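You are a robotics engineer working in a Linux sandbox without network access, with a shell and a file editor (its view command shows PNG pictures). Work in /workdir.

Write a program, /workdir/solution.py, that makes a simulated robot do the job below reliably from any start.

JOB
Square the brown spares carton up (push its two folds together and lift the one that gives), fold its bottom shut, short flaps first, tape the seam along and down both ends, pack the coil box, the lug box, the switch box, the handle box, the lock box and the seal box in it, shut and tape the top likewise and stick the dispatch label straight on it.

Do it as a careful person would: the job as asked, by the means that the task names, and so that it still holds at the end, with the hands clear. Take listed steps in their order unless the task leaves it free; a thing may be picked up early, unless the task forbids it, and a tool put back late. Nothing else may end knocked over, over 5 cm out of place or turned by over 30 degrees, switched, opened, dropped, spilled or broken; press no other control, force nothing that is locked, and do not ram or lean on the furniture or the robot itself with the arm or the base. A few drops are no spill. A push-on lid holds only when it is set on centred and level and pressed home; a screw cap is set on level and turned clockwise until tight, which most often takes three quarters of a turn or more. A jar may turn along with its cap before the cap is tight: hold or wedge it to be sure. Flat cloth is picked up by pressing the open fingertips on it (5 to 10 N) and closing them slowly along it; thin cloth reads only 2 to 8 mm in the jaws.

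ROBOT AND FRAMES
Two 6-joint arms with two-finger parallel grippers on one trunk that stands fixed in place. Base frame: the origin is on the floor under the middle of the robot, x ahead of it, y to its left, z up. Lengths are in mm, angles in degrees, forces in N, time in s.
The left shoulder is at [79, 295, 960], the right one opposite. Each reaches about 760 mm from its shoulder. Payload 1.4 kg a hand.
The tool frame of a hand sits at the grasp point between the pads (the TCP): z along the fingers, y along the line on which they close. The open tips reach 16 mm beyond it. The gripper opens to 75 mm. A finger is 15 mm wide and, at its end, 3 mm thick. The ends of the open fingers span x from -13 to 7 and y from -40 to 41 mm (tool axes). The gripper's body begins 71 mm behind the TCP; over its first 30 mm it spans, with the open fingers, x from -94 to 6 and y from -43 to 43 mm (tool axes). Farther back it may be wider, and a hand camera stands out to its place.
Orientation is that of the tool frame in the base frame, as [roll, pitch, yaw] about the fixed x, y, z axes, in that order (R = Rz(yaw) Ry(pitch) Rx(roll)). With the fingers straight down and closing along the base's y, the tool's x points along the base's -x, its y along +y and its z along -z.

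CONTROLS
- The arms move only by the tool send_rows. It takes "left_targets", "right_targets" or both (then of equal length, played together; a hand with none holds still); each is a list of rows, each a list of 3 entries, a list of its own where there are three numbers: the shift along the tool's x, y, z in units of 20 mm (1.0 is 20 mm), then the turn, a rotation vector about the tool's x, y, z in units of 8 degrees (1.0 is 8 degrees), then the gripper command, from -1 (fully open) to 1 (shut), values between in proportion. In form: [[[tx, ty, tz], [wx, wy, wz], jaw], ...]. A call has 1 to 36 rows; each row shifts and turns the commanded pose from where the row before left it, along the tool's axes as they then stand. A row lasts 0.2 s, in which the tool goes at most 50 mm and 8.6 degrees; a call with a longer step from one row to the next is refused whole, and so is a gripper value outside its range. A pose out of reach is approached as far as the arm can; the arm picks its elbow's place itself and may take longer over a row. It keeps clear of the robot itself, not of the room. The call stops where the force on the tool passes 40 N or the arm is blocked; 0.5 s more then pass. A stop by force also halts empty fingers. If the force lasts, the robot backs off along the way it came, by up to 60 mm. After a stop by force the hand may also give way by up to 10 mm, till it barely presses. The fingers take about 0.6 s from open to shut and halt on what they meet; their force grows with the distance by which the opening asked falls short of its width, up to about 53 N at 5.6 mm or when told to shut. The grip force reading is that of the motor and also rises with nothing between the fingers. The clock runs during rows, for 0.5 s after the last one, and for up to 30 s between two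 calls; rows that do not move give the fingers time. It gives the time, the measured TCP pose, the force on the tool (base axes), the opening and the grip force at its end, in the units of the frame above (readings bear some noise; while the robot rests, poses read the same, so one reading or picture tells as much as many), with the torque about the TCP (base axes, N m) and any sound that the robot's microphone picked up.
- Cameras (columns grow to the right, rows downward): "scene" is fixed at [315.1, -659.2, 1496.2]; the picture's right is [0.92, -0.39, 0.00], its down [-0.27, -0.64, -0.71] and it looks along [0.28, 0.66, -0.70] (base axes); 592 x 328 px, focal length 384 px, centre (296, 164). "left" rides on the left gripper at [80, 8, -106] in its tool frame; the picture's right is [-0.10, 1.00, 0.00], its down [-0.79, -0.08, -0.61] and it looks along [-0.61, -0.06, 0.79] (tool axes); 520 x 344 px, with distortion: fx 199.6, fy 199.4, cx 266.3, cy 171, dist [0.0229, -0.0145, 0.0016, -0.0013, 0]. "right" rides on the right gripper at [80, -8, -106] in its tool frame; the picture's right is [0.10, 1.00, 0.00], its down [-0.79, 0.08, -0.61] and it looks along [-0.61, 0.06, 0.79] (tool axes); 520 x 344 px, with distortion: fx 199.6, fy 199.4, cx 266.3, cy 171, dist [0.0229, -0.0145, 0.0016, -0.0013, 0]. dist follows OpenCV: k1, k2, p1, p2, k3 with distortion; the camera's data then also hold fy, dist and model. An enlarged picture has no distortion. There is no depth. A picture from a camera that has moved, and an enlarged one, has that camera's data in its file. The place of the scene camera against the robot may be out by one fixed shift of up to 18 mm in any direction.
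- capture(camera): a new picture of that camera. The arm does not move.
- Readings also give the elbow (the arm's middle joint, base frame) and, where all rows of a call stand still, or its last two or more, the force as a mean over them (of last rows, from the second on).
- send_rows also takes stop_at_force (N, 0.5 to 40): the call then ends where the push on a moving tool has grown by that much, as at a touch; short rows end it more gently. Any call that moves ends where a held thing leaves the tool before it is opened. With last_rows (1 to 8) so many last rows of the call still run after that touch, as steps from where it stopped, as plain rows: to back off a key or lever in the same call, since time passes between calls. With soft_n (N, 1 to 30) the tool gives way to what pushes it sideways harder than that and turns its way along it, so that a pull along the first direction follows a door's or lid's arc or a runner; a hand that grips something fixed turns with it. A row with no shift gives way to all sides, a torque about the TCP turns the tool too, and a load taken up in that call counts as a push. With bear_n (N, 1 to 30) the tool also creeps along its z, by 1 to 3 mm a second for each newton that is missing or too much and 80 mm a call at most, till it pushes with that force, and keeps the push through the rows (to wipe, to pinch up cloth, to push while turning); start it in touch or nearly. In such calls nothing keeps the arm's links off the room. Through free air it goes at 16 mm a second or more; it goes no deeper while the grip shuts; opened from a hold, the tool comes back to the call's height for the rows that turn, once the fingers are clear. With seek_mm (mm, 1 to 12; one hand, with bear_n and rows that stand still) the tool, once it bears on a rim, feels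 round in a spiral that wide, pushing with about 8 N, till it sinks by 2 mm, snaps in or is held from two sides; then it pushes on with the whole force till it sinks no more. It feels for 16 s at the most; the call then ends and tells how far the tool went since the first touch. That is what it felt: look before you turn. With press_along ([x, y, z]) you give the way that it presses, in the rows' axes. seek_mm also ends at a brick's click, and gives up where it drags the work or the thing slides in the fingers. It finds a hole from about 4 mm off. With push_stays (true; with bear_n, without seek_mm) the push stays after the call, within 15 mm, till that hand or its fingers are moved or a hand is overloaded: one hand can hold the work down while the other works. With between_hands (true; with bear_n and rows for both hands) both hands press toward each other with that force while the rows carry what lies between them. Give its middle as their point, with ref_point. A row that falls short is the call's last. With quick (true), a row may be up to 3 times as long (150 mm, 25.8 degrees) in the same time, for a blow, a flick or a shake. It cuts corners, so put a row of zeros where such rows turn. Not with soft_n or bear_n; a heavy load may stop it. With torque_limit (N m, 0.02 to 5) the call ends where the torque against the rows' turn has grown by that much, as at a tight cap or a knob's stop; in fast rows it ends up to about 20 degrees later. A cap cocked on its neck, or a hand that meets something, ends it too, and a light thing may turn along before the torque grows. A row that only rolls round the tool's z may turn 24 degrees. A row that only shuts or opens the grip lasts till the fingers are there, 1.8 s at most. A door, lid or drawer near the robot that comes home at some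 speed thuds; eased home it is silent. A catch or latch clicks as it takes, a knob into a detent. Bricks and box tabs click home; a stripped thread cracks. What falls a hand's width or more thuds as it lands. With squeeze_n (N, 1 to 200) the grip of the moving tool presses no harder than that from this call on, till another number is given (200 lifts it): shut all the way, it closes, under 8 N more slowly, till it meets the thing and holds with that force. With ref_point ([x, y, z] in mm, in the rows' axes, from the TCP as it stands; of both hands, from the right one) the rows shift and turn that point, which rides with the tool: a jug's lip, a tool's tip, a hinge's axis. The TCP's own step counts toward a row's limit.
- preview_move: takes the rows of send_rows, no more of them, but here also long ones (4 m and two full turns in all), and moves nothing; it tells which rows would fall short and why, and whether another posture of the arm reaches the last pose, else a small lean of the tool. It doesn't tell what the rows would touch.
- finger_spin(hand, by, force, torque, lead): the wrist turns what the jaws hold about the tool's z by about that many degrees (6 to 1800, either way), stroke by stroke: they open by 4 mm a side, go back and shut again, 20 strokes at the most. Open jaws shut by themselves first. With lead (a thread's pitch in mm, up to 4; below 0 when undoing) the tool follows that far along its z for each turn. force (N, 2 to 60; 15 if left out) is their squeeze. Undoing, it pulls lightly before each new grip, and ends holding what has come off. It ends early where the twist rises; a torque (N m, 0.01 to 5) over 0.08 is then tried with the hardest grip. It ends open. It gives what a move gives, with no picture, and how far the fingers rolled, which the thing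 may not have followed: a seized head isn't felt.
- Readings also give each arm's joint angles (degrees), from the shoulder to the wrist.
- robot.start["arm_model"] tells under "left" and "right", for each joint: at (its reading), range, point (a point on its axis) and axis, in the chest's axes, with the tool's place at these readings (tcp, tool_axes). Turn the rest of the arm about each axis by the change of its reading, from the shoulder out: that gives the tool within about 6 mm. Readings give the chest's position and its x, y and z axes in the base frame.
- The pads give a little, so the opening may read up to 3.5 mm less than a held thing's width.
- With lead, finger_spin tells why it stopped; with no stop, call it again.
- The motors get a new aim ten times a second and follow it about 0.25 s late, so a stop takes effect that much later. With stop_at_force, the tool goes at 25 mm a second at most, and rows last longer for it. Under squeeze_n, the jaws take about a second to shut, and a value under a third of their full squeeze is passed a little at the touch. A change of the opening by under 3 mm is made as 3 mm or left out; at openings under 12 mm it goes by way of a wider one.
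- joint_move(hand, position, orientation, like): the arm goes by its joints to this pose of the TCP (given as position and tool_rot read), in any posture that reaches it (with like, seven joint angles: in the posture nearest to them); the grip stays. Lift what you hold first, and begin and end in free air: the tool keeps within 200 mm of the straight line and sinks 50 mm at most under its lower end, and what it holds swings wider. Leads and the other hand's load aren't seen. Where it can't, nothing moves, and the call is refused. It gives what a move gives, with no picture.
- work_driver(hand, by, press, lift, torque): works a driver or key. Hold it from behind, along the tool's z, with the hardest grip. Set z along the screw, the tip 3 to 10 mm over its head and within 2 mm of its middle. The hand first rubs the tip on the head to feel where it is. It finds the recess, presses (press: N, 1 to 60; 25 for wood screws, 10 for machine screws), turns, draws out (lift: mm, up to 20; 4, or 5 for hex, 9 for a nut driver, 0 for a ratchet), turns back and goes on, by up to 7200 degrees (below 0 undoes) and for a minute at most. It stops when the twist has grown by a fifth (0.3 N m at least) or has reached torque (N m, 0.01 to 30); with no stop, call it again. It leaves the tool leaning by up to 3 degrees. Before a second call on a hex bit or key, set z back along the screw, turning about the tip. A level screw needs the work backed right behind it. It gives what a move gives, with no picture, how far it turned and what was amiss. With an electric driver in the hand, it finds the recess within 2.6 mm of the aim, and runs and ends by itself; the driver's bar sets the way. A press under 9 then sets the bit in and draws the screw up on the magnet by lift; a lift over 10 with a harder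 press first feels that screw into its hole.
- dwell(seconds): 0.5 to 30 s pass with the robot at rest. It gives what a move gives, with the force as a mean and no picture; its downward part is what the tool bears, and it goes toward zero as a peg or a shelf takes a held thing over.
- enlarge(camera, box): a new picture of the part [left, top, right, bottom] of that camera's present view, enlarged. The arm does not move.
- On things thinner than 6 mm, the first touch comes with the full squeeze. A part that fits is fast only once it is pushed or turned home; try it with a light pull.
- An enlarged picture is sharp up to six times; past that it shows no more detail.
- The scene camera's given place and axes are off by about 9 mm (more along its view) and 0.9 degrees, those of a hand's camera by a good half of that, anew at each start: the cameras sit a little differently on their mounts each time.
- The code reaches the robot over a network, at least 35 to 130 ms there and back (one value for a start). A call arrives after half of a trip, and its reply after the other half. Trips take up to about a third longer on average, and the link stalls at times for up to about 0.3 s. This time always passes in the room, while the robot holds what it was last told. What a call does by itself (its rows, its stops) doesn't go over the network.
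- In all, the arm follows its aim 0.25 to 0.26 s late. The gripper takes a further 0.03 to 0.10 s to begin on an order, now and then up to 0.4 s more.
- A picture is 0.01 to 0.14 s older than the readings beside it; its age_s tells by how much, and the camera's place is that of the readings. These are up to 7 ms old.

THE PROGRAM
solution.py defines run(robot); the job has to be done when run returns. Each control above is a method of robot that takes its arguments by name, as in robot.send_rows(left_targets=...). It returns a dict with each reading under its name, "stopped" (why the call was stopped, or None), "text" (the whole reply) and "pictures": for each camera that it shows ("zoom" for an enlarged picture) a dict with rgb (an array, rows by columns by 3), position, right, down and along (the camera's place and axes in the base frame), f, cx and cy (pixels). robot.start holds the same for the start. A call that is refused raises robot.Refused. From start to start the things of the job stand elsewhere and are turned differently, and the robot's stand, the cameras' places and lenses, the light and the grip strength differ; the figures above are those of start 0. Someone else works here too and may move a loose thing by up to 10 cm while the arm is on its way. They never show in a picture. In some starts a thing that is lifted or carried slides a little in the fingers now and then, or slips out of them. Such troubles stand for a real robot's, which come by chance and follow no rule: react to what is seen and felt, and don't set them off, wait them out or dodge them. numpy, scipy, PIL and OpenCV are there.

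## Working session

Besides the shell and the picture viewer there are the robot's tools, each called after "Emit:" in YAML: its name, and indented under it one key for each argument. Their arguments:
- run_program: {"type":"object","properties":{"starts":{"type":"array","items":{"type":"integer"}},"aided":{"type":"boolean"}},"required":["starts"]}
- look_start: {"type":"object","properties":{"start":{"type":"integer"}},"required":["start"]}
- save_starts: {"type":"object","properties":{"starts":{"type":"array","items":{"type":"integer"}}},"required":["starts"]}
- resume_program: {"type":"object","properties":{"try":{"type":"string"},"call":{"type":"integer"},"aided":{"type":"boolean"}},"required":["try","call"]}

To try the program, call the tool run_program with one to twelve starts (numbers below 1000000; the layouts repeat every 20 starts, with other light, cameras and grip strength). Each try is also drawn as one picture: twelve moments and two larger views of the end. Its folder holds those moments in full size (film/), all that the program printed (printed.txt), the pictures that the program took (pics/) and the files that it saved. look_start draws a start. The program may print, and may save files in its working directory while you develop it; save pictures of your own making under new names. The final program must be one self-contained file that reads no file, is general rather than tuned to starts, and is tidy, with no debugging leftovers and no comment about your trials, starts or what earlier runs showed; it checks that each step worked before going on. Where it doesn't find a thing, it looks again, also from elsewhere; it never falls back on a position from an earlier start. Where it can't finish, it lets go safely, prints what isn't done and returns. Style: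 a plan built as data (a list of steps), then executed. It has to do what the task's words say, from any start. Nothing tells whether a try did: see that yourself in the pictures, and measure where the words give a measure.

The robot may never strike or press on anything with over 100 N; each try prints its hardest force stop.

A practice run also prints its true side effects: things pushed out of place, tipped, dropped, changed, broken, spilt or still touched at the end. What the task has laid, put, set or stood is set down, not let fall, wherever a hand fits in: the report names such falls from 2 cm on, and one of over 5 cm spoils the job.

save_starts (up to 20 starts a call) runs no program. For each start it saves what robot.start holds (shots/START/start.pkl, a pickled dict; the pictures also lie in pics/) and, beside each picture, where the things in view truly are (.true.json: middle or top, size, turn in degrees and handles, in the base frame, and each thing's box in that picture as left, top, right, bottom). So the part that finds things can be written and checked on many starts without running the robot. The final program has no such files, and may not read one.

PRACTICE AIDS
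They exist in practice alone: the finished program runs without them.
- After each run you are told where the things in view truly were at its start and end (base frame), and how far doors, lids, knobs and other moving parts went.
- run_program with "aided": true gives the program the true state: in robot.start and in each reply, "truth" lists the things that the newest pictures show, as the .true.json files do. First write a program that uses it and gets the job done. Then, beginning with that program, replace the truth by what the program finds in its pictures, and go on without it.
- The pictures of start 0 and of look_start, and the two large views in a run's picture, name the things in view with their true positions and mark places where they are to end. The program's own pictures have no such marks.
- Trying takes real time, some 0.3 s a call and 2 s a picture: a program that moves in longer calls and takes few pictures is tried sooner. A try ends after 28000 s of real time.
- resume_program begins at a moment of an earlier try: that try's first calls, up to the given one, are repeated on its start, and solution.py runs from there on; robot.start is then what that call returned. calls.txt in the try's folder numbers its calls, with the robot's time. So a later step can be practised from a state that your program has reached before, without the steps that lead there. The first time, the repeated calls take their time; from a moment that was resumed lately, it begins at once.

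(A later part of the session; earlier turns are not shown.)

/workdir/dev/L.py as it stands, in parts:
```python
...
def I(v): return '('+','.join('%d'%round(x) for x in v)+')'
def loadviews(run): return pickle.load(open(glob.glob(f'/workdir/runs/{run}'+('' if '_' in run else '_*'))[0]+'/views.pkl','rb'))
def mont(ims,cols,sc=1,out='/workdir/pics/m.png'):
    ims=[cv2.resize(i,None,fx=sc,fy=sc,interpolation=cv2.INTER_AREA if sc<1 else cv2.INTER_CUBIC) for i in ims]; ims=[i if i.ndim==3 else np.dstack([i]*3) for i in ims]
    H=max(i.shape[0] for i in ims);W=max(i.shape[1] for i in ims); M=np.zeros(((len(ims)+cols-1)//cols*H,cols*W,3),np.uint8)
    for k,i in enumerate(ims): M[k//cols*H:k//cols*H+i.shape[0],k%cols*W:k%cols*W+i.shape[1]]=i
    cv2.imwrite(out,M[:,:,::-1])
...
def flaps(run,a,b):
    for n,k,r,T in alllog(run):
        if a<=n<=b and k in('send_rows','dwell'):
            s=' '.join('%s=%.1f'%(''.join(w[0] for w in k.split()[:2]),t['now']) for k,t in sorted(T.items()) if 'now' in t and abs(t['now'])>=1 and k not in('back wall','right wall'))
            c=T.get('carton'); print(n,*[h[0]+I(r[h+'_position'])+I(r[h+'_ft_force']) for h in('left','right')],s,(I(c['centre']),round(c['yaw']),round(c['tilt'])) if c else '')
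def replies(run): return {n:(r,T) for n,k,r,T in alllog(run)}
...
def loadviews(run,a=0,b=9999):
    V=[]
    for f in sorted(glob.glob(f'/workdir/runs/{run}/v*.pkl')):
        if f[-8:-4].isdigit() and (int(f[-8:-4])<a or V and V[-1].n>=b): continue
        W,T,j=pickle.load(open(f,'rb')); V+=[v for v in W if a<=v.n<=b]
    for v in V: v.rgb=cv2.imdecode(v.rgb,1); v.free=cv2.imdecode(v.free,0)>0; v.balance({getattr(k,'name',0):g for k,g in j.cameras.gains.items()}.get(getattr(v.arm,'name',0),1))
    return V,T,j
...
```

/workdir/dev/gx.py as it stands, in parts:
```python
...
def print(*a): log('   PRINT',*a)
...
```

```bash
cd /workdir/dev; cat src/20_arm.py; cat go.py
```

```text
# -------------------------------------------------------------------------------------------------------- arms

JOINT_LOW = vec(-148, -88, 20, -88, -88, -118)
JOINT_HIGH = vec(148, 118, 175, 88, 88, 118)
JOINT_AXES = (Z, Y, Y, Y, -X, Z)
JOINT_SHIFTS = (ZERO, 20 * X, 264 * Z, vec(-60, 0, 245), 74 * Z, ZERO)
STRAIGHT = atan(60, 245)    # the elbow's angle at full stretch
JOINT_GIVE = np.degrees(1 / vec(80, 80, 80, 10, 10, 10))    # degrees that a joint yields for each N m
FLEX = 0.055    # how far the links bend besides, as a share of that
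LINK_WEIGHTS = ((1, 132 * Z, 14.4), (2, vec(-30, 0, 122), 9.6), (3, 59 * Z, 4.6), (5, 67 * Z, 9.8))
WRIST_TO_TCP = vec(44, 0, 166.3)
TIP = vec(-3, 0, 16)    # the middle of the fingers' ends, in the tool frame
OPEN = 75.0

# Balls (x, y, z, radius) that cover the links, the gripper's body with its camera, and one finger.
LINK_BALLS = {0: [(0, 0, 30, 55)], 1: [(0, 0, 90, 38), (0, 0, 170, 38), (0, 0, 264, 55)],
              2: [(-55, 0, 20, 46), (-60, 0, 90, 35), (-60, 0, 140, 34), (-60, 0, 190, 35), (-60, 0, 245, 45)],
              3: [(0, 0, 74, 36), (-52, 0, 74, 29), (-82, 0, 74, 29), (-38, 0, 34, 32)]}
HAND_BALLS = [(-44, 0, -125, 33), (-78, 0, -116, 18), (8, 0, -120, 10), (32, 0, -117, 10), (56, 0, -115, 11),
              (83, 0, -112, 22)] + [(x, y, -86, 19) for x in (-10, -44, -78) for y in (-27, 0, 27)]
FINGER_BALLS = [(2, 1, 11, 5), (-9, 1, 11, 5), (-2, 2, -4, 8), (-15, 2, -8, 8), (-3, 1, -26, 9), (-25, 1, -27, 9),
                (-3, 2, -48, 10), (-40, 2, -44, 10), (-5, 6, -64, 12), (-60, 4, -57, 11), (-82, 6, -65, 12)]
FINGER_ENDS, LINKS = 12, 13    # so many of an arm's first balls cover the ends of its fingers, and of its last its links


def placed(frame, balls):
    """Local balls as they lie in a frame, or in each of an array of frames."""
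    balls = np.asarray(balls, float)
    centres = frame.p[..., None, :] + balls[:, :3] @ np.swapaxes(frame.R, -1, -2)
    return np.concatenate([centres, np.broadcast_to(balls[:, 3:], centres.shape[:-1] + (1,))], axis=-1)


class Aim(NamedTuple):
    """Where a tool is truly to be, and the force and torque that it is to exert there."""
    pose: Pose
    force: np.ndarray = ZERO
    torque: np.ndarray = ZERO

    @staticmethod
    def at(point, R, force=ZERO, part=TIP):
        """The aim that brings a part of the tool, by default its tip, to a point and pushes with it."""
        lever = R @ part
        return Aim(Pose(point - lever, R), force, np.cross(lever, force) / 1000)

    @staticmethod
    def against(point, R, direction, force=0.0, drag=ZERO):
        """The aim that touches a point with the edge of the tip that leads in a direction, and pushes that way."""
        return Aim.at(point, R, force * direction + drag, TIP + vec(9, 3, 0) * np.clip(direction @ R / 0.15, -1, 1))

    def relaxed(self):
        return Aim(self.pose)

    def shifted(self, shift):
        return self._replace(pose=self.pose.shifted(shift))

    def towards(self, other, share):
        return Aim(self.pose.towards(other.pose, share), self.force + (other.force - self.force) * share,
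                   self.torque + (other.torque - self.torque) * share)


class Load(NamedTuple):
    """What a hand carries: balls that cover it, its weight and its centre of mass, in the tool frame."""
    balls: tuple = ()
    weight: float = 0.0
    centre: np.ndarray = ZERO
    box: object = None


class Arm:
    """Kinematics and state of one arm. Joint angles are the links' true ones unless they are called `motor`."""

    def __init__(self, name):
        self.name = name
        self.side = 1 if name == 'left' else -1
        self.base = vec(60, 300 * self.side, 960)
        self.offset = np.zeros(6)    # true less motor angles, found by the calibration
        self.flex = FLEX
        self.shift = ZERO            # true less given place of the base
        self.mount = Pose()          # the camera in the tool frame
        self.trim = np.zeros(6)      # added to the command to make up for friction
        self.load = Load()
        self.gap = OPEN
        self.aim = self.command = self.reading = None

    def frames(self, q):
        frame, frames = Pose(self.base + self.shift), []
        for joint in range(6):
            frame = frame @ Pose(JOINT_SHIFTS[joint], spin(JOINT_AXES[joint], q[..., joint]))
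            frames.append(frame)
        return frames

    def tool(self, q):
        return self.frames(q)[-1] @ Pose(WRIST_TO_TCP)

    def solve(self, pose):
        """Joint angles for a pose; out of reach, the elbow comes out beyond its range."""
        wrist = pose(-WRIST_TO_TCP) - self.base - self.shift
        yaw = atan(wrist[..., 1], wrist[..., 0])
        ahead, across = np.moveaxis(spin(Z, yaw)[..., :2], -1, 0)
        x, z = pose.R[..., 0], pose.R[..., 2]
        pitch = wrap(atan(dot(z, ahead), z[..., 2]) - 150) + 150
        out, up = dot(wrist, ahead) - 20 - 74 * sin(pitch), wrist[..., 2] - 74 * cos(pitch)
        fore = norm(JOINT_SHIFTS[3])
        bend = np.degrees(np.arccos(np.clip((out ** 2 + up ** 2 - 264 ** 2 - fore ** 2) / (2 * 264 * fore), -1, 1)))
        shoulder = atan(out, up) - atan(fore * sin(bend), 264 + fore * cos(bend))
        elbow = bend + STRAIGHT
        level = ahead * cos(pitch)[..., None] - Z * sin(pitch)[..., None]
        return np.stack([yaw, shoulder, elbow, pitch - shoulder - elbow,
                         np.degrees(np.arcsin(np.clip(dot(z, across), -1, 1))),
                         atan(dot(x, np.cross(z, level)), dot(x, level))], axis=-1)

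    @staticmethod
    def margin(q):
        """How far the joints are from the ends of their ranges; a nearly straight elbow counts by the reach left."""
        reach_left = 516 * (cos(3.1) - cos((q[..., 2] - STRAIGHT) / 2))
        return np.minimum(np.minimum(q - JOINT_LOW, JOINT_HIGH - q).min(axis=-1), 1.5 + 0.6 * reach_left)

    def shifted_in_reach(self, aim, shift):
        trials = (aim.shifted(share * shift) for share in (1, 0.6, 0.3))
        return next((trial for trial in trials if self.margin(self.solve(trial.pose)) > -2), aim)

    def balls(self, q, gap=None, load=None):
        """Balls that cover the arm, its hand and its load."""
        gap = self.gap if gap is None else gap
        frames = self.frames(q)
        hand = [(x, side * (y + gap / 2), z, r) for x, y, z, r in FINGER_BALLS for side in (-1, 1)]
        hand += HAND_BALLS + list((load or self.load).balls)
        links = [placed(frames[link], balls) for link, balls in LINK_BALLS.items()]
        return np.concatenate([placed(frames[-1] @ Pose(WRIST_TO_TCP), hand)] + links, axis=-2)

    @staticmethod
    def elbow_room(balls):
        """How far the hand and its load are from the same arm's shoulder and upper arm."""
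        return separation(balls[..., :-LINKS, :], balls[..., -LINKS:4 - LINKS, :])

    def efforts(self, q, force=ZERO, torque=ZERO):
        """The joint torques that bear the arm itself, and those that bear its load and exert a wrench."""
        frames = self.frames(q)
        tool = frames[-1] @ Pose(WRIST_TO_TCP)
        axes = np.array([frame.R @ axis for frame, axis in zip(frames, JOINT_AXES)])
        origins = np.array([frame.p for frame in frames])

        def torques(point, push):
            return dot(axes, np.cross(point - origins, push)) / 1000

        own = sum(torques(frames[link](centre), weight * Z) * (np.arange(6) <= link)
                  for link, centre, weight in LINK_WEIGHTS)
        return own, torques(tool.p, force) + axes @ torque + torques(tool(self.load.centre), self.load.weight * Z)

    def true_joints(self, motor, force=ZERO, torque=ZERO):
        return motor + self.offset - self.flex * JOINT_GIVE * sum(self.efforts(motor, force, torque))

    def command_for(self, aim):
        """The pose to command so that the soft joints come to rest at an aim."""
        q = self.solve(aim.pose)
        own, extra = self.efforts(q, aim.force, aim.torque)
        motor = q - self.offset + JOINT_GIVE * (self.flex * (own + extra) + extra) + self.trim
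        if self.margin(q) < -6:
            raise Trouble(f'a place is out of reach of the {self.name} hand')
        return self.tool(np.clip(motor, JOINT_LOW, JOINT_HIGH)).shifted(-self.shift)

    @property
    def motor(self):
        return self.solve(self.reading.shifted(self.shift))

    @property
    def q(self):
        return self.true_joints(self.motor, self.aim.force, self.aim.torque)

    @property
    def pose(self):
        return self.tool(self.q)

    def is_at(self, aim):
        return (self.aim.pose.distance(aim.pose) < 1).all()


# ------------------------------------------------------------------------------------------------------ motion

ROW_LIMIT = vec(48, 8.3)    # length and angle of one row
ROWS_PER_CALL = 36


class Rig:
    """Moves the two arms."""

    def __init__(self, robot):
        self.robot = robot
        self.left, self.right = self.arms = Arm('left'), Arm('right')
        self.reply = None
        self.sounds = []
        self.losses = 0    # how often something has slipped out of a hand
        self.note(robot.start)
        for arm in self.arms:
            self.resume(arm)

    def note(self, reply):
        self.reply = reply
        if reply.get('heard'):
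            self.sounds.append(str(reply['heard']))
        for arm in self.arms:
            turn = Rotation.from_euler('xyz', reply[f'{arm.name}_tool_rot'], degrees=True)
            arm.reading = Pose(vec(*reply[f'{arm.name}_position']), turn.as_matrix())

    @staticmethod
    def resume(arm):
        """Take up from where the arm is."""
        arm.command, arm.trim = arm.reading, np.zeros(6)
        arm.aim = Aim(arm.tool(np.clip(arm.true_joints(arm.motor), JOINT_LOW, JOINT_HIGH)))

    def reset(self, arm):
        """Relax an arm where it is. Rows go from the robot's last command, which is not known after a fault."""
        self.resume(arm)
        pose = arm.command_for(arm.aim)
        turn = Rotation.from_matrix(pose.R).as_euler('xyz', degrees=True)
        with suppress(self.robot.Refused):
            self.note(self.robot.joint_move(hand=arm.name, position=pose.p.tolist(), orientation=turn.tolist(),
                                            like=self.reply[f'{arm.name}_joint angles']))
            arm.command = arm.reading if self.reply['stopped'] else pose

    def opening(self, arm):
        return self.reply[f'{arm.name}_finger_gap']

    def send(self, commands, **options):
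        """Play equally long lists of commanded poses, one list for each arm that moves."""
        for first in range(0, max(map(len, commands.values())), ROWS_PER_CALL):
            targets = {}
            for arm, poses in commands.items():
                rows = targets[f'{arm.name}_targets'] = []
                for pose in poses[first:first + ROWS_PER_CALL]:
                    step, arm.command = arm.command.inverse() @ pose, pose
                    rows.append([(step.p / 20).tolist(), (to_rotvec(step.R) / 8).tolist(), 1 - 2 * arm.gap / OPEN])
            self.note(self.robot.send_rows(**targets, **options))
            fault = self.reply['stopped'] or next((key for key in self.reply if 'out of reach' in key), None)
            if fault:
                self.losses += 'left the tool' in fault
                for arm in self.arms:
                    self.reset(arm)
                raise Trouble(fault)

    def move(self, paths, speed=30, **options):
        """Take each arm straight through its list of aims, in step with the other, at `speed` mm a row."""
        pace = vec(speed, min(speed / 3, 8))
        commands = {arm: [arm.command] for arm in paths}
        stations = {arm: [arm.aim] + list(path) for arm, path in paths.items()}
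        for leg in range(max(map(len, paths.values()))):
            ends = {arm: (aims[min(leg, len(aims) - 1)], aims[min(leg + 1, len(aims) - 1)])
                    for arm, aims in stations.items()}
            rows = max(max(arm.command_for(a).distance(arm.command_for(b)) / pace) for arm, (a, b) in ends.items())
            for share in np.linspace(0, 1, int(rows) + 2)[1:]:
                poses = {arm: arm.command_for(a.towards(b, share)) for arm, (a, b) in ends.items()}
                self.append_rows(commands, poses)
        for arm, aims in stations.items():
            arm.aim = aims[-1]
        self.send({arm: poses[1:] for arm, poses in commands.items()}, **options)

    @staticmethod
    def append_rows(commands, poses):
        """Extend the commands to the given poses in as many rows as the row limit calls for."""
        rows = int(max((commands[arm][-1].distance(pose) / ROW_LIMIT).max() for arm, pose in poses.items())) + 1
        for arm, pose in poses.items():
            last = commands[arm][-1]
            commands[arm] += [last.towards(pose, row / rows) for row in range(1, rows + 1)]

    def track(self, paths, speed, part=TIP, normal=ZERO, squeezing=False):
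        """Move in contact, making up at each aim for the last one's error; gives the shifts that this took.

        What the arms yield along the normal of a surface, or to a thing squeezed between them, is left as it is.
        """
        shifts = np.zeros((len(paths), 3))
        for aims in zip(*paths.values()):
            self.move({arm: [arm.shifted_in_reach(aim, shift)] for arm, aim, shift in zip(paths, aims, shifts)}, speed)
            wanted = np.array([aim.pose(part) for aim in aims])
            errors = wanted - [arm.pose(part) for arm in paths]
            if norm(errors).max() > 45:
                raise Trouble('something holds a hand back')
            normal = unit(wanted[0] - wanted[1]) if squeezing else normal
            yielded = (errors - squeezing * errors.mean(axis=0)) @ normal
            shifts = np.clip(shifts + 0.7 * (errors - np.outer(yielded, normal)), -20, 20)
        return shifts

    def settle(self, *arms):
        """In free air, make up for what friction has left between the hands and their aims."""
        for _ in range(3):
            off = [arm for arm in arms if (arm.pose.distance(arm.aim.pose) > (1.5, 1.0)).any()]
            if not off:
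                return
            for arm in off:
                arm.trim = np.clip(arm.trim + 0.8 * (arm.solve(arm.aim.pose) - arm.q), -2, 2)
            self.move({arm: [arm.aim] for arm in off})

    def grip(self, arm, gap, squeeze=200):
        """Open or shut the jaws; gives the opening that they reach."""
        arm.gap = float(gap)
        self.send({arm: [arm.command] * 3}, squeeze_n=squeeze)
        return self.opening(arm)

    def wait(self, seconds):
        self.note(self.robot.dwell(seconds=seconds))

    def other(self, arm):
        return self.right if arm is self.left else self.left

    def route(self, arm, goal, blocks):
        """Joint angles that lead to a goal clear of the blocks and of the other arm."""
        start, other = arm.solve(arm.aim.pose), self.other(arm).balls(self.other(arm).q)

        def room(q):
            balls = arm.balls(q)
            outreach = dot(arm.frames(q)[-1].p - arm.base, spin(Z, q[..., 0])[..., 0]) - 20
            return np.min([clearance(balls, blocks), separation(balls, other) - 25, arm.elbow_room(balls), outreach], axis=0)

        def sampled(corners):
            return np.concatenate([np.linspace(a, b, int(abs(b - a).max() / 3) + 2)[1:]
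                                   for a, b in zip(corners, corners[1:])])

        def raised(q, share):
            return q + share * (vec(q[0], -25, 95, 60, 0, q[5]) - q)

        shares = sorted(itertools.product((0, 0.2, 0.45, 0.7, 1), repeat=2), key=sum)
        detours = [[raised(start, a), raised(goal, b)] for a, b in shares]
        scatter = np.random.default_rng(0).normal(0, 25, (60, 6))
        detours += [[np.clip(raised((start + goal) / 2, 0.5) + d, JOINT_LOW + 5, JOINT_HIGH - 5)] for d in scatter]
        at_start, at_goal = room(start), room(goal)
        for wanted in (30, 12, 3):
            for detour in detours:
                path = sampled([start, *detour, goal])
                near_ends = np.minimum(at_start + 0.5 * abs(path - start).max(axis=1),
                                       at_goal + 0.5 * abs(path - goal).max(axis=1))
                if (room(path) >= np.minimum(wanted, near_ends - 4)).all():
                    return path
        raise Trouble(f'no free way for the {arm.name} arm')

    def swing(self, arm, goal, blocks, speed=45):
        """Go through free air to some joint angles."""
        if arm.margin(goal) < -1:
            raise Trouble(f'a place is out of reach of the {arm.name} hand')
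        if abs(goal - arm.solve(arm.aim.pose)).max() < 0.1:
            return
        arm.trim = np.zeros(6)
        commands = {arm: [arm.command]}
        poses = [arm.command_for(Aim(arm.tool(q))) for q in self.route(arm, goal, blocks)]
        for pose, following in zip(poses, poses[1:]):
            if (commands[arm][-1].distance(following) > ROW_LIMIT * speed / 48).any():
                self.append_rows(commands, {arm: pose})
        self.append_rows(commands, {arm: poses[-1]})
        arm.aim = Aim(arm.tool(goal))
        self.send({arm: commands[arm][1:] + poses[-1:]})


STOP=99
FROM=None
TRIES=9
def print(*a): log('   PRINT',*a)
def _logged(f,tag):
    def g(job,*a):
        t=time.process_time()
        if tag=='act': flush(job); log('==',job.step,PLAN[job.step].name,'AGAIN %d'%job.attempt if job.attempt else '','#%d'%job.rig.robot.n)
        try: r=f(job,*a)
        except Exception as e: log('   EXC',tag,repr(e)[:150],'#%d'%job.rig.robot.n,[f.name for f in traceback.extract_tb(e.__traceback__) if len(f.name)>1]); raise
        if tag=='done' and 'carton' in job.things: report(job)
        if tag=='done' and not r: log('   NOT OK')
        return r
    return g
def experiment(job):
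    job.step=getattr(job,'step',0) if FROM is None else FROM; t0=time.time()
    while job.step<min(STOP,len(PLAN)):
        s=PLAN[job.step]
        if not perform(job,s._replace(act=_logged(s.act,'act'),done=_logged(s.done,'done'),tries=min(TRIES,s.tries))): _print('FAILED',job.step,s.name); log('FAILED'); return
        job.step+=1; checkpoint(job)
    log('FINISHED real %d s'%(time.time()-t0))
```

```bash
cd /workdir/dev; cat > x_.py <<'E'
exec(open('L.py').read())
flaps('081_start49',138,152)
R=replies('081_start49')
print(R[148][0])
for n in (143,144,145,146,147,148): print(n, R[n][0]['left_joint angles'],R[n][0]['right_joint angles'])
E
python x_.py; grep -n "== 5" -A14 /workdir/runs/081_start49/log.txt | cut -c1-220 | head -40; sed -n '140,150p' /workdir/runs/081_start49/calls.txt | cut -c1-200
```

```text
138 l(288,212,1078)(1,0,-1) r(222,-300,1101)(0,-1,1)  ('(371,-170,742)', -90, 0)
139 l(370,-27,793)(0,1,0) r(222,-300,1101)(0,0,0) lw=52.8 ('(371,-170,742)', -90, 0)
140 l(365,-26,789)(-1,1,0) r(222,-300,1101)(0,0,0) lw=52.8 ('(371,-170,742)', -90, 0)
141 l(365,-27,790)(0,1,-1) r(222,-300,1101)(1,0,2) lw=52.8 ('(371,-170,742)', -90, 0)
142 l(366,-39,756)(0,6,8) r(222,-300,1101)(1,-1,-1) lw=52.8 ('(371,-170,742)', -90, 0)
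143 l(366,-39,756)(0,4,6) r(376,-405,896)(-1,0,0) lw=52.8 ('(371,-170,742)', -90, 0)
144 l(366,-40,756)(0,5,5) r(375,-408,894)(-1,0,0) lw=52.8 ('(371,-170,742)', -90, 0)
145 l(366,-40,756)(0,4,5) r(371,-286,896)(-1,-1,7) lw=88.1 ('(369,-160,743)', -89, 1)
146 l(364,-30,786)(0,-1,-1) r(371,-287,896)(-1,-2,5) lw=87.3 ('(368,-160,742)', -89, 0)
147 l(289,212,1077)(0,0,1) r(371,-286,896)(-2,-2,6)  ('(368,-160,742)', -89, 0)
148 l(289,212,1076)(-1,0,0) r(373,-217,878)(-1,0,1)  ('(369,-158,742)', -89, 0)
151 l(289,212,1076)(0,0,0) r(360,-200,937)(0,0,0) lw=62.7 ('(369,-158,742)', -89, 0)
152 l(288,213,1078)(0,0,0) r(360,-200,937)(0,0,0) lw=62.6 ('(369,-158,742)', -89, 0)
{'stopped': 'stopped in row 11 (right hand): the force on the tool passed its limit at 40 N (the readings are from after the stop); the commanded pose is now the measured one', 't': 283.9, 'left_position': [288.7, 211.6, 1076.4], 'left_tool_rot': [-178.3, 30.1, 162.7], 'left_ft_force': [-1.0, 0.1, 0.2], 'left_torque': [-0.03, 0.01, 0.01], 'left_finger_gap': 0.0, 'left_finger_force': 38.9, 'left_joint angles': [20.6, -20.0, 0.0, 100.8, 69.0, 90.0, 2.9], 'left_elbow': [-6.0, 325.1, 1208.1], 'right_position': [372.6, -217.3, 877.5], 'right_tool_rot': [-140.0, 2.9, -149.3], 'right_ft_force': [-0.6, 0.0, 0.9], 'right_torque': [0.03, -0.01, -0.01], 'right_finger_gap': 0.0, 'right_finger_force': 0.0, 'right_joint angles': [33.7, 23.9, 0.0, 108.4, 47.4, 130.1, 3.9], 'right_elbow': [164.9, -230.1, 1201.1], "right joints allow a turn about the tool's z of": [120.0, -130.0], 'chest position': [0.1, 0.1, 960.0], 'chest axes': [[1.0, 0.0, 0.0], [0.0, 1.0, 0.0], [0.0, 0.0, 1.0]], 'stops so far': '1, the hardest at 40 N', 'stopped in row 11 (right hand)': 'the force on the tool passed its limit at 40 N (the readings are from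 after the stop); the commanded pose is now the measured one'}
143 [32.4, 48.7, 0.0, 105.8, -2.6, 54.1, 45.5] [0.9, 5.7, 0.0, 128.9, 20.8, 122.0, -36.0]
144 [32.4, 48.7, 0.0, 105.8, -2.7, 54.1, 45.5] [0.5, 6.0, 0.0, 129.1, 20.5, 122.3, -36.4]
145 [32.5, 48.7, 0.0, 105.8, -2.9, 54.3, 45.5] [22.7, 13.2, 0.0, 117.9, 40.0, 128.0, -9.3]
146 [31.3, 42.9, 0.0, 108.1, 1.1, 53.3, 43.4] [22.7, 13.2, 0.0, 118.0, 40.0, 128.0, -9.3]
147 [20.5, -20.0, 0.0, 100.8, 69.0, 90.0, 2.8] [22.7, 13.2, 0.0, 118.0, 39.9, 128.0, -9.3]
148 [20.6, -20.0, 0.0, 100.8, 69.0, 90.0, 2.9] [33.7, 23.9, 0.0, 108.4, 47.4, 130.1, 3.9]
18:== 5 square the carton up  #138
19-  !! 148 283.9 {'stopped': 'stopped in row 11 (right hand): the force on the tool passed its limit at 40 N (the readings are from after the stop); the commanded pose is now the measured one'}
20-   reset left  dt 0.8 moved (0,0,0) F (-1,0,0) (1,-1,-1) 
21-   reset right  dt 0.9 moved (0,-1,1) F (1,0,1) (0,0,1) 
22-   EXC act Trouble('stopped in row 11 (right hand): the force on the tool passed its limit at 40 N (the readings are from after the stop); the commanded pose is  #150 ['overbend', 'follow', 'move', 'send']
23-   PRINT Trouble: stopped in row 11 (right hand): the force on the tool passed its limit at 40 N (the readings are from after the stop); the commanded pose is now the measured one
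24-   seen (368,-191,-88) corner 63 lying (0,0,0,0) | true rw=62 c(369,-158,742) -89 0
25-   NOT OK
26:== 5 square the carton up AGAIN 1 #156
27-   NO WAY r  cost0.00 margin(32,33,33,25,19,13,13,13,20,18) q4 label=67 table=100 own(48,23,23,23,23,23,23,23,23,54) sep=-3
28-   EXC act Trouble('there is no way to reach the top of the carton') #159 ['overbend', 'needed']
29-   PRINT Trouble: there is no way to reach the top of the carton
30-   seen (368,-190,-88) corner 62 lying (0,0,0,0) | true rw=62 c(369,-158,742) -89 0
31-   NOT OK
32:== 5 square the carton up AGAIN 2 #164
33-   NO WAY r  cost0.00 margin(32,34,34,25,19,13,13,13,20,18) q4 label=68 table=100 own(48,23,23,23,23,23,23,23,23,54) sep=-5
34-   EXC act Trouble('there is no way to reach the top of the carton') #168 ['overbend', 'needed']
35-   PRINT Trouble: there is no way to reach the top of the carton
36-   seen (368,-191,-88) corner 62 lying (0,0,0,0) | true rw=62 c(369,-158,742) -89 0
37-   NOT OK
38:== 5 square the carton up AGAIN 3 #173
39-   NO WAY r  cost0.00 margin(32,34,34,25,19,13,13,13,20,18) q4 label=68 table=100 own(48,23,23,23,23,23,23,23,23,54) sep=-6
40-   EXC act Trouble('there is no way to reach the top of the carton') #178 ['overbend', 'needed']
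41-   PRINT Trouble: there is no way to reach the top of the carton
42-   seen (368,-191,-88) corner 62 lying (0,0,0,0) | true rw=62 c(369,-158,742) -89 0
43-   NOT OK
44-FAILED
140 265.9 s send_rows
141 266.7 s send_rows
142 268.5 s send_rows
143 271.0 s send_rows
144 271.8 s send_rows
145 276.4 s send_rows
146 278.0 s send_rows
147 281.3 s send_rows
148 283.9 s send_rows
149 284.7 s joint_move
150 285.6 s joint_move
```

```bash
cd /workdir/dev; cat > x_.py <<'E'
exec(open('L.py').read())
R=replies('081_start49')
for n in (137,147,148,153,154,155):
    if n in R: print(n,{k:(I(t['centre']) if 'centre' in t else '') for k,t in R[n][1].items() if 'now' not in t})
V,T,j=loadviews('081_start49',134,156)
print([(v.n,getattr(v.arm,'name',0),v.rgb.shape) for v in V])
mont([v.rgb for v in V][:6],3,0.6)
E
python x_.py; ls /workdir/runs/081_start49 | head -30; ls /workdir/runs/081_start49/pics | sed -n '1,200p' | tr '\n' ' '; cat /workdir/runs/081_start49/printed.txt | tail -5
```

```text
137 {'carton': '(371,-170,742)', 'coil box': '(449,150,759)', 'inside': '', 'lug box': '(576,98,757)', 'switch box': '(448,247,755)', 'handle box': '(336,131,754)', 'lock box': '(374,250,753)', 'seal box': '(297,198,752)', 'dispatch label': '(563,-22,815)'}
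147 {'carton': '(368,-160,742)', 'coil box': '(449,150,759)', 'inside': '', 'lug box': '(576,98,757)', 'switch box': '(448,247,755)', 'handle box': '(336,131,754)', 'lock box': '(374,250,753)', 'seal box': '(297,198,752)', 'dispatch label': '(563,-22,815)'}
148 {'carton': '(369,-158,742)', 'coil box': '(449,150,759)', 'inside': '', 'lug box': '(576,98,757)', 'switch box': '(448,247,755)', 'handle box': '(336,131,754)', 'lock box': '(374,250,753)', 'seal box': '(297,198,752)', 'dispatch label': '(563,-22,815)'}
153 {'carton': '(369,-158,742)', 'coil box': '(449,150,759)', 'inside': '', 'lug box': '(576,98,757)', 'switch box': '(448,247,755)', 'handle box': '(336,131,754)', 'lock box': '(374,250,753)', 'seal box': '(297,198,752)', 'dispatch label': '(563,-22,815)'}
154 {'carton': '(369,-158,742)', 'coil box': '(449,150,759)', 'inside': '', 'lug box': '(576,98,757)', 'switch box': '(448,247,755)', 'handle box': '(336,131,754)', 'lock box': '(374,250,753)', 'seal box': '(297,198,752)', 'dispatch label': '(563,-22,815)'}
155 {'carton': '(369,-158,742)', 'coil box': '(449,150,759)', 'inside': '', 'lug box': '(576,98,757)', 'switch box': '(448,247,755)', 'handle box': '(336,131,754)', 'lock box': '(374,250,753)', 'seal box': '(297,198,752)', 'dispatch label': '(563,-22,815)'}
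[(135, 0, (328, 592, 3)), (136, 'left', (347, 520, 3)), (137, 'right', (347, 520, 3)), (154, 0, (328, 592, 3)), (155, 'left', (347, 520, 3)), (156, 'right', (347, 520, 3))]
calls.txt
film
film.png
l0038.pkl
l0105.pkl
l0121.pkl
l0125.pkl
l0138.pkl
l0156.pkl
l0164.pkl
l0173.pkl
l0183.pkl
log.txt
pics
printed.txt
solution.py
state105.pkl
state121.pkl
state125.pkl
state138.pkl
state38.pkl
v0038.pkl
v0105.pkl
v0121.pkl
v0125.pkl
v0138.pkl
v0156.pkl
v0164.pkl
v0173.pkl
v0183.pkl
000_left.json 000_left.png 000_right.json 000_right.png 000_scene.json 000_scene.png 002_left.json 002_left.png 005_left.json 005_left.png 007_left.json 007_left.png 010_left.json 010_left.png 012_left.json 012_left.png 015_left.json 015_left.png 017_left.json 017_left.png 020_left.json 020_left.png 022_right.json 022_right.png 025_right.json 025_right.png 027_right.json 027_right.png 030_right.json 030_right.png 032_right.json 032_right.png 035_right.json 035_right.png 037_right.json 037_right.png 040_right.json 040_right.png 041_scene.json 041_scene.png 042_zoom.json 042_zoom.png 043_zoom.json 043_zoom.png 044_zoom.json 044_zoom.png 045_zoom.json 045_zoom.png 051_zoom.json 051_zoom.png 052_left.json 052_left.png 053_zoom.json 053_zoom.png 077_zoom.json 077_zoom.png 078_left.json 078_left.png 079_zoom.json 079_zoom.png 102_zoom.json 102_zoom.png 103_left.json 103_left.png 104_zoom.json 104_zoom.png 123_scene.json 123_scene.png 124_left.json 124_left.png 125_right.json 125_right.png 127_zoom.json 127_zoom.png 128_zoom.json 128_zoom.png 129_zoom.json 129_zoom.png 141_zoom.json 141_zoom.png 142_zoom.json 142_zoom.png 143_zoom.json 143_zoom.png 145_scene.json 145_scene.png 146_left.json 146_left.png 147_right.json 147_right.png 160_zoom.json 160_zoom.png 161_zoom.json 161_zoom.png 162_zoom.json 162_zoom.png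 181_zoom.json 181_zoom.png 182_zoom.json 182_zoom.png 183_zoom.json 183_zoom.png 190_zoom.json 190_zoom.png 191_zoom.json 191_zoom.png 192_zoom.json 192_zoom.png 200_zoom.json 200_zoom.png 201_zoom.json 201_zoom.png 202_zoom.json 202_zoom.png 210_zoom.json 210_zoom.png 211_zoom.json 211_zoom.png 212_zoom.json 212_zoom.png FAILED 5 square the carton up
```

View /workdir/pics/m.png

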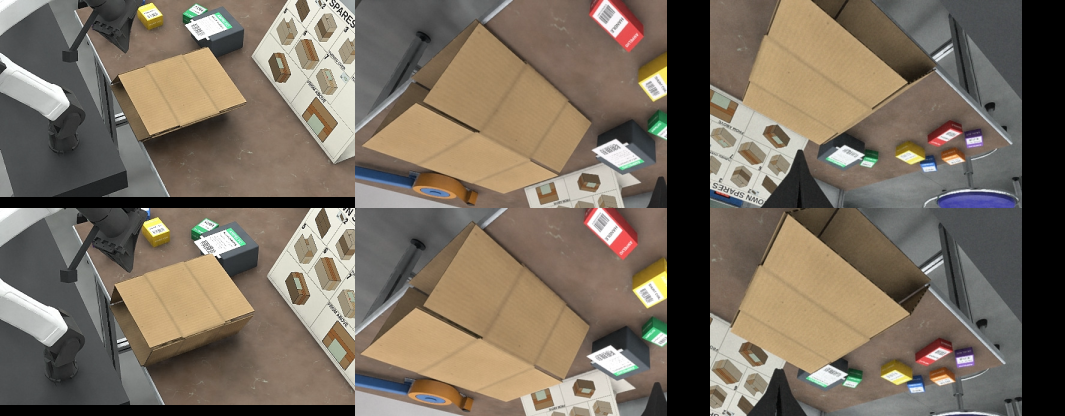

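```bash
cd /workdir/dev; sed -n '/== 26/,$p' /workdir/runs/081_start50/log.txt | cut -c1-200 | head -40; for d in /workdir/runs/08[01]_* /workdir/runs/07[5-9]_*; do echo $(basename $d) $(grep -A4 -E "== (7|26) " $d/log.txt | grep -E "felt|seen" | sed -E 's/.*true//; s/c\(.*//; s/([0-9]+)\.[0-9]+/\1/g; s/[lr]w=[0-9]+//; s/b[bf]=[0-9]+//g'); done
```

```text
== 26 fold the short top flaps  #795
    wait #808 l(378,13,814) e(2,2,-3) F(1,-4,3) g0 r(386,-133,819) e(5,5,11) F(0,5,5) g0 fb=90 lb=89 lt=143 lw=87 rb=89 rt=130 c(469,-63,792) -89 90
   felt 84.89791213194344 80.79915474481243
   seen (377,-64,-89) corner 88  (0,91,0,107) | true lt=87 lw=87 rt=78 c(469,-63,792) -89 90
   carton err (1,-2) in: co(3,-33,-3)2/(0,-36) lu(8,33,-3)1/(6,30) sw(-73,-32,-1)-1/(-70,-33) ha(-69,30,-1)-1/(-74,27) lo(79,-31,7)-88 T90/(78,-35) se(74,30,-1)1/(72,27)
   NOT OK
== 26 fold the short top flaps AGAIN 1 #814
    wait #825 l(377,12,814) e(-1,-1,-1) F(1,-3,2) g0 r(386,-132,817) e(7,15,8) F(-1,5,5) g0 fb=90 lb=89 lt=143 lw=87 rb=89 rt=130 c(469,-63,792) -89 90
   felt 85.00610979127693 80.70279154064065
   seen (376,-64,-89) corner 88  (0,90,0,96) | true lt=87 lw=87 rt=78 c(469,-63,792) -89 90
   carton err (1,-2) in: co(3,-33,-3)2/(0,-36) lu(8,33,-3)1/(6,30) sw(-73,-32,-1)-1/(-70,-33) ha(-69,30,-1)-1/(-74,27) lo(79,-31,7)-88 T90/(78,-35) se(74,30,-1)1/(72,27)
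   NOT OK
== 26 fold the short top flaps AGAIN 2 #831
    wait #842 l(377,13,814) e(0,-2,0) F(0,-2,3) g0 r(385,-132,816) e(7,16,8) F(0,5,5) g0 lb=89 lt=143 lw=87 rb=89 rt=130 c(469,-63,792) -89 90
   felt 85.01650543595693 80.8616954827146
   seen (377,-64,-89) corner 88  (0,126,0,125) | true lt=87 lw=87 rt=78 c(469,-63,792) -89 90
   carton err (1,-2) in: co(4,-33,-3)2/(0,-36) lu(8,33,-3)1/(6,30) sw(-73,-32,-1)-1/(-70,-33) ha(-69,30,-1)-1/(-74,27) lo(79,-32,7)-87 T90/(78,-35) se(74,30,-1)1/(72,27)
CHECKPOINT 849  MB 262 t 1501.3
== 27 turn the carton for taping its top  #849
   seen (421,-142,-33) corner 88  (0,126,0,125) | true bb=90 lt=87 lw=87 rt=78 c(476,-78,792) -34 90
   carton err (4,-3) in: co(4,-33,-3)2/(0,-36) lu(8,32,-3)1/(6,30) sw(-72,-32,-1)-1/(-70,-33) ha(-69,29,-1)0/(-74,27) lo(79,-32,7)-82 T90/(78,-35) se(74,30,-1)1/(72,27)
CHECKPOINT 867  MB 262 t 1537.1
== 28 fold the long top flaps  #867
   EXC act Trouble('something holds a hand back') #879 ['fold_long', 'fold', 'track']
   PRINT Trouble: something holds a hand back
   seen (454,-100,-50) corner 88  (2,88,8,88) | true bb=90 bt=1 ft=4 lt=87 lw=88 rt=78 c(525,-52,792) -50 90
   carton err (5,-1) in: co(4,-34,-3)3/(0,-36) lu(8,33,-3)2/(6,30) sw(-74,-33,-1)-1/(-70,-33) ha(-69,28,-1)-1/(-74,27) lo(79,-32,7)-86 T90/(78,-35) se(74,29,-1)0/(72,27)
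   NOT OK
== 28 fold the long top flaps AGAIN 1 #904
    wait #917 l(358,-103,812) e(-3,0,-7) F(2,-1,2) g0 r(485,-186,822) e(1,5,17) F(-3,2,7) g0 bb=90 bt=1 ft=4 lt=143 lw=88 rt=130 c(479,-81,792) -35 90
   EXC act Trouble('something holds a hand back') #935 ['fold_long', 'fold', 'track']
   PRINT Trouble: something holds a hand back
   seen (438,-115,-38) corner 88  (2,88,12,88) | true bb=90 bt=1 ft=10 lt=87 lw=88 rt=78 c(499,-57,792) -39 90
   carton err (19,25) in: co(-3,-5,-9)-1/(0,-36) lu(6,61,-7)-2/(6,30) sw(-78,0,-5)-5/(-70,-33) ha(-72,62,-5)-5/(-74,27) lo(73,-8,3)89 T90/(78,-35) se(72,54,-5)-4/(72,27)
   NOT OK
== 28 fold the long top flaps AGAIN 2 #958
   NO WAY l  cost0.06 margin(63,65,62,59,53,44,28) q4 =99 table=109 own(57,40,30,20,14,15,16) sep=145
   NO WAY r  cost0.23 margin(3,13,22,30,33,37,43) q4 =99 table=66 own(31,14,-2,-9,-9,-9,-16) sep=408
   EXC act Trouble('there is no way to reach the flaps') #958 ['fold_long', 'fold_short', 'fold', 'needed']
   PRINT Trouble: there is no way to reach the flaps
080_start51
081_start32 felt 88 90 ft=1 lb=90 rb=90 felt 85 89 lt=87 rt=89
081_start34 felt 91 89 bb=-1 fb=-1 ft=1 lb=91 rb=89 felt 88 88 lt=87 rt=90
081_start47 felt 91 90 bb=-1 fb=-1 ft=1 lb=93 rb=89 felt 73 88 ft=-1 lt=71 rt=90 felt 85 86 ft=-1 lt=87 rt=90
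081_start49
081_start50 felt 91 90 ft=1 lb=95 rb=88 felt 84 80 lt=87 rt=78 felt 85 80 lt=87 rt=78 felt 85 80 lt=87 rt=78
081_start53 felt 89 90 ft=1 lb=89 rb=89 felt 86 88 lt=87 rt=90
081_start56 felt 89 89 ft=1 lb=92 rb=89 felt 86 88 lt=87 rt=90
081_start57 felt 89 90 fb=-1 ft=1 lb=93 rb=89 felt 84 88 lt=87 rt=89
081_start58 felt 89 88 ft=1 lb=91 rb=89 felt 85 88 lb=89 lt=87 rt=90
081_start62 felt 91 89 ft=1 lb=95 rb=96 felt 85 87 lt=87 rt=86
075_start32 lb=90 rb=87
075_start34
075_start36 lb=92 rb=89
075_start37 lb=92 rb=89
075_start38 bb=-1 fb=-1 lb=86 rb=87 ft=-1 lt=87 rt=79
075_start39 lb=92 rb=88
075_start40 bb=-1 fb=-1 lb=88 rb=89 ft=-1 lt=87 rt=79
075_start41 bb=-1 fb=-1 lb=94 rb=89
075_start45 lb=96 rb=87 ft=-1 lt=78 rt=90 ft=-1 lt=86 rt=90 ft=-1 lt=86 rt=90 ft=-1 lt=87 rt=90
075_start47 lb=93 rb=86
075_start48 ft=1 lb=96 rb=87
075_start49
076_start39 felt 89 90
077_start47
078_start34
079_start32 felt 87 90 ft=1 lb=89 rb=89
079_start34 felt 91 89 bb=-1 fb=-1 ft=1 lb=91 rb=89
079_start40 felt 89 90 ft=1 lb=90 rb=89 felt 86 88 ft=-1 lt=87 rt=89
079_start47 felt 88 89 ft=1 lb=89 rb=89
079_start49 felt 89 90 lb=92 rb=89
079_start50 felt 91 91 bb=-1 fb=-1 lb=94 rb=89 felt 85 88 lt=87 rt=88
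079_start51 felt 89 89 bb=-1 fb=-1 ft=1 lb=92 rb=89 felt 84 88 ft=-1 lt=87 rt=89
079_start53 felt 90 90 ft=1 lb=93 rb=89
079_start56 felt 89 90 ft=1 lb=93 rb=89
079_start57 felt 89 90 ft=1 lb=92 rb=89
```

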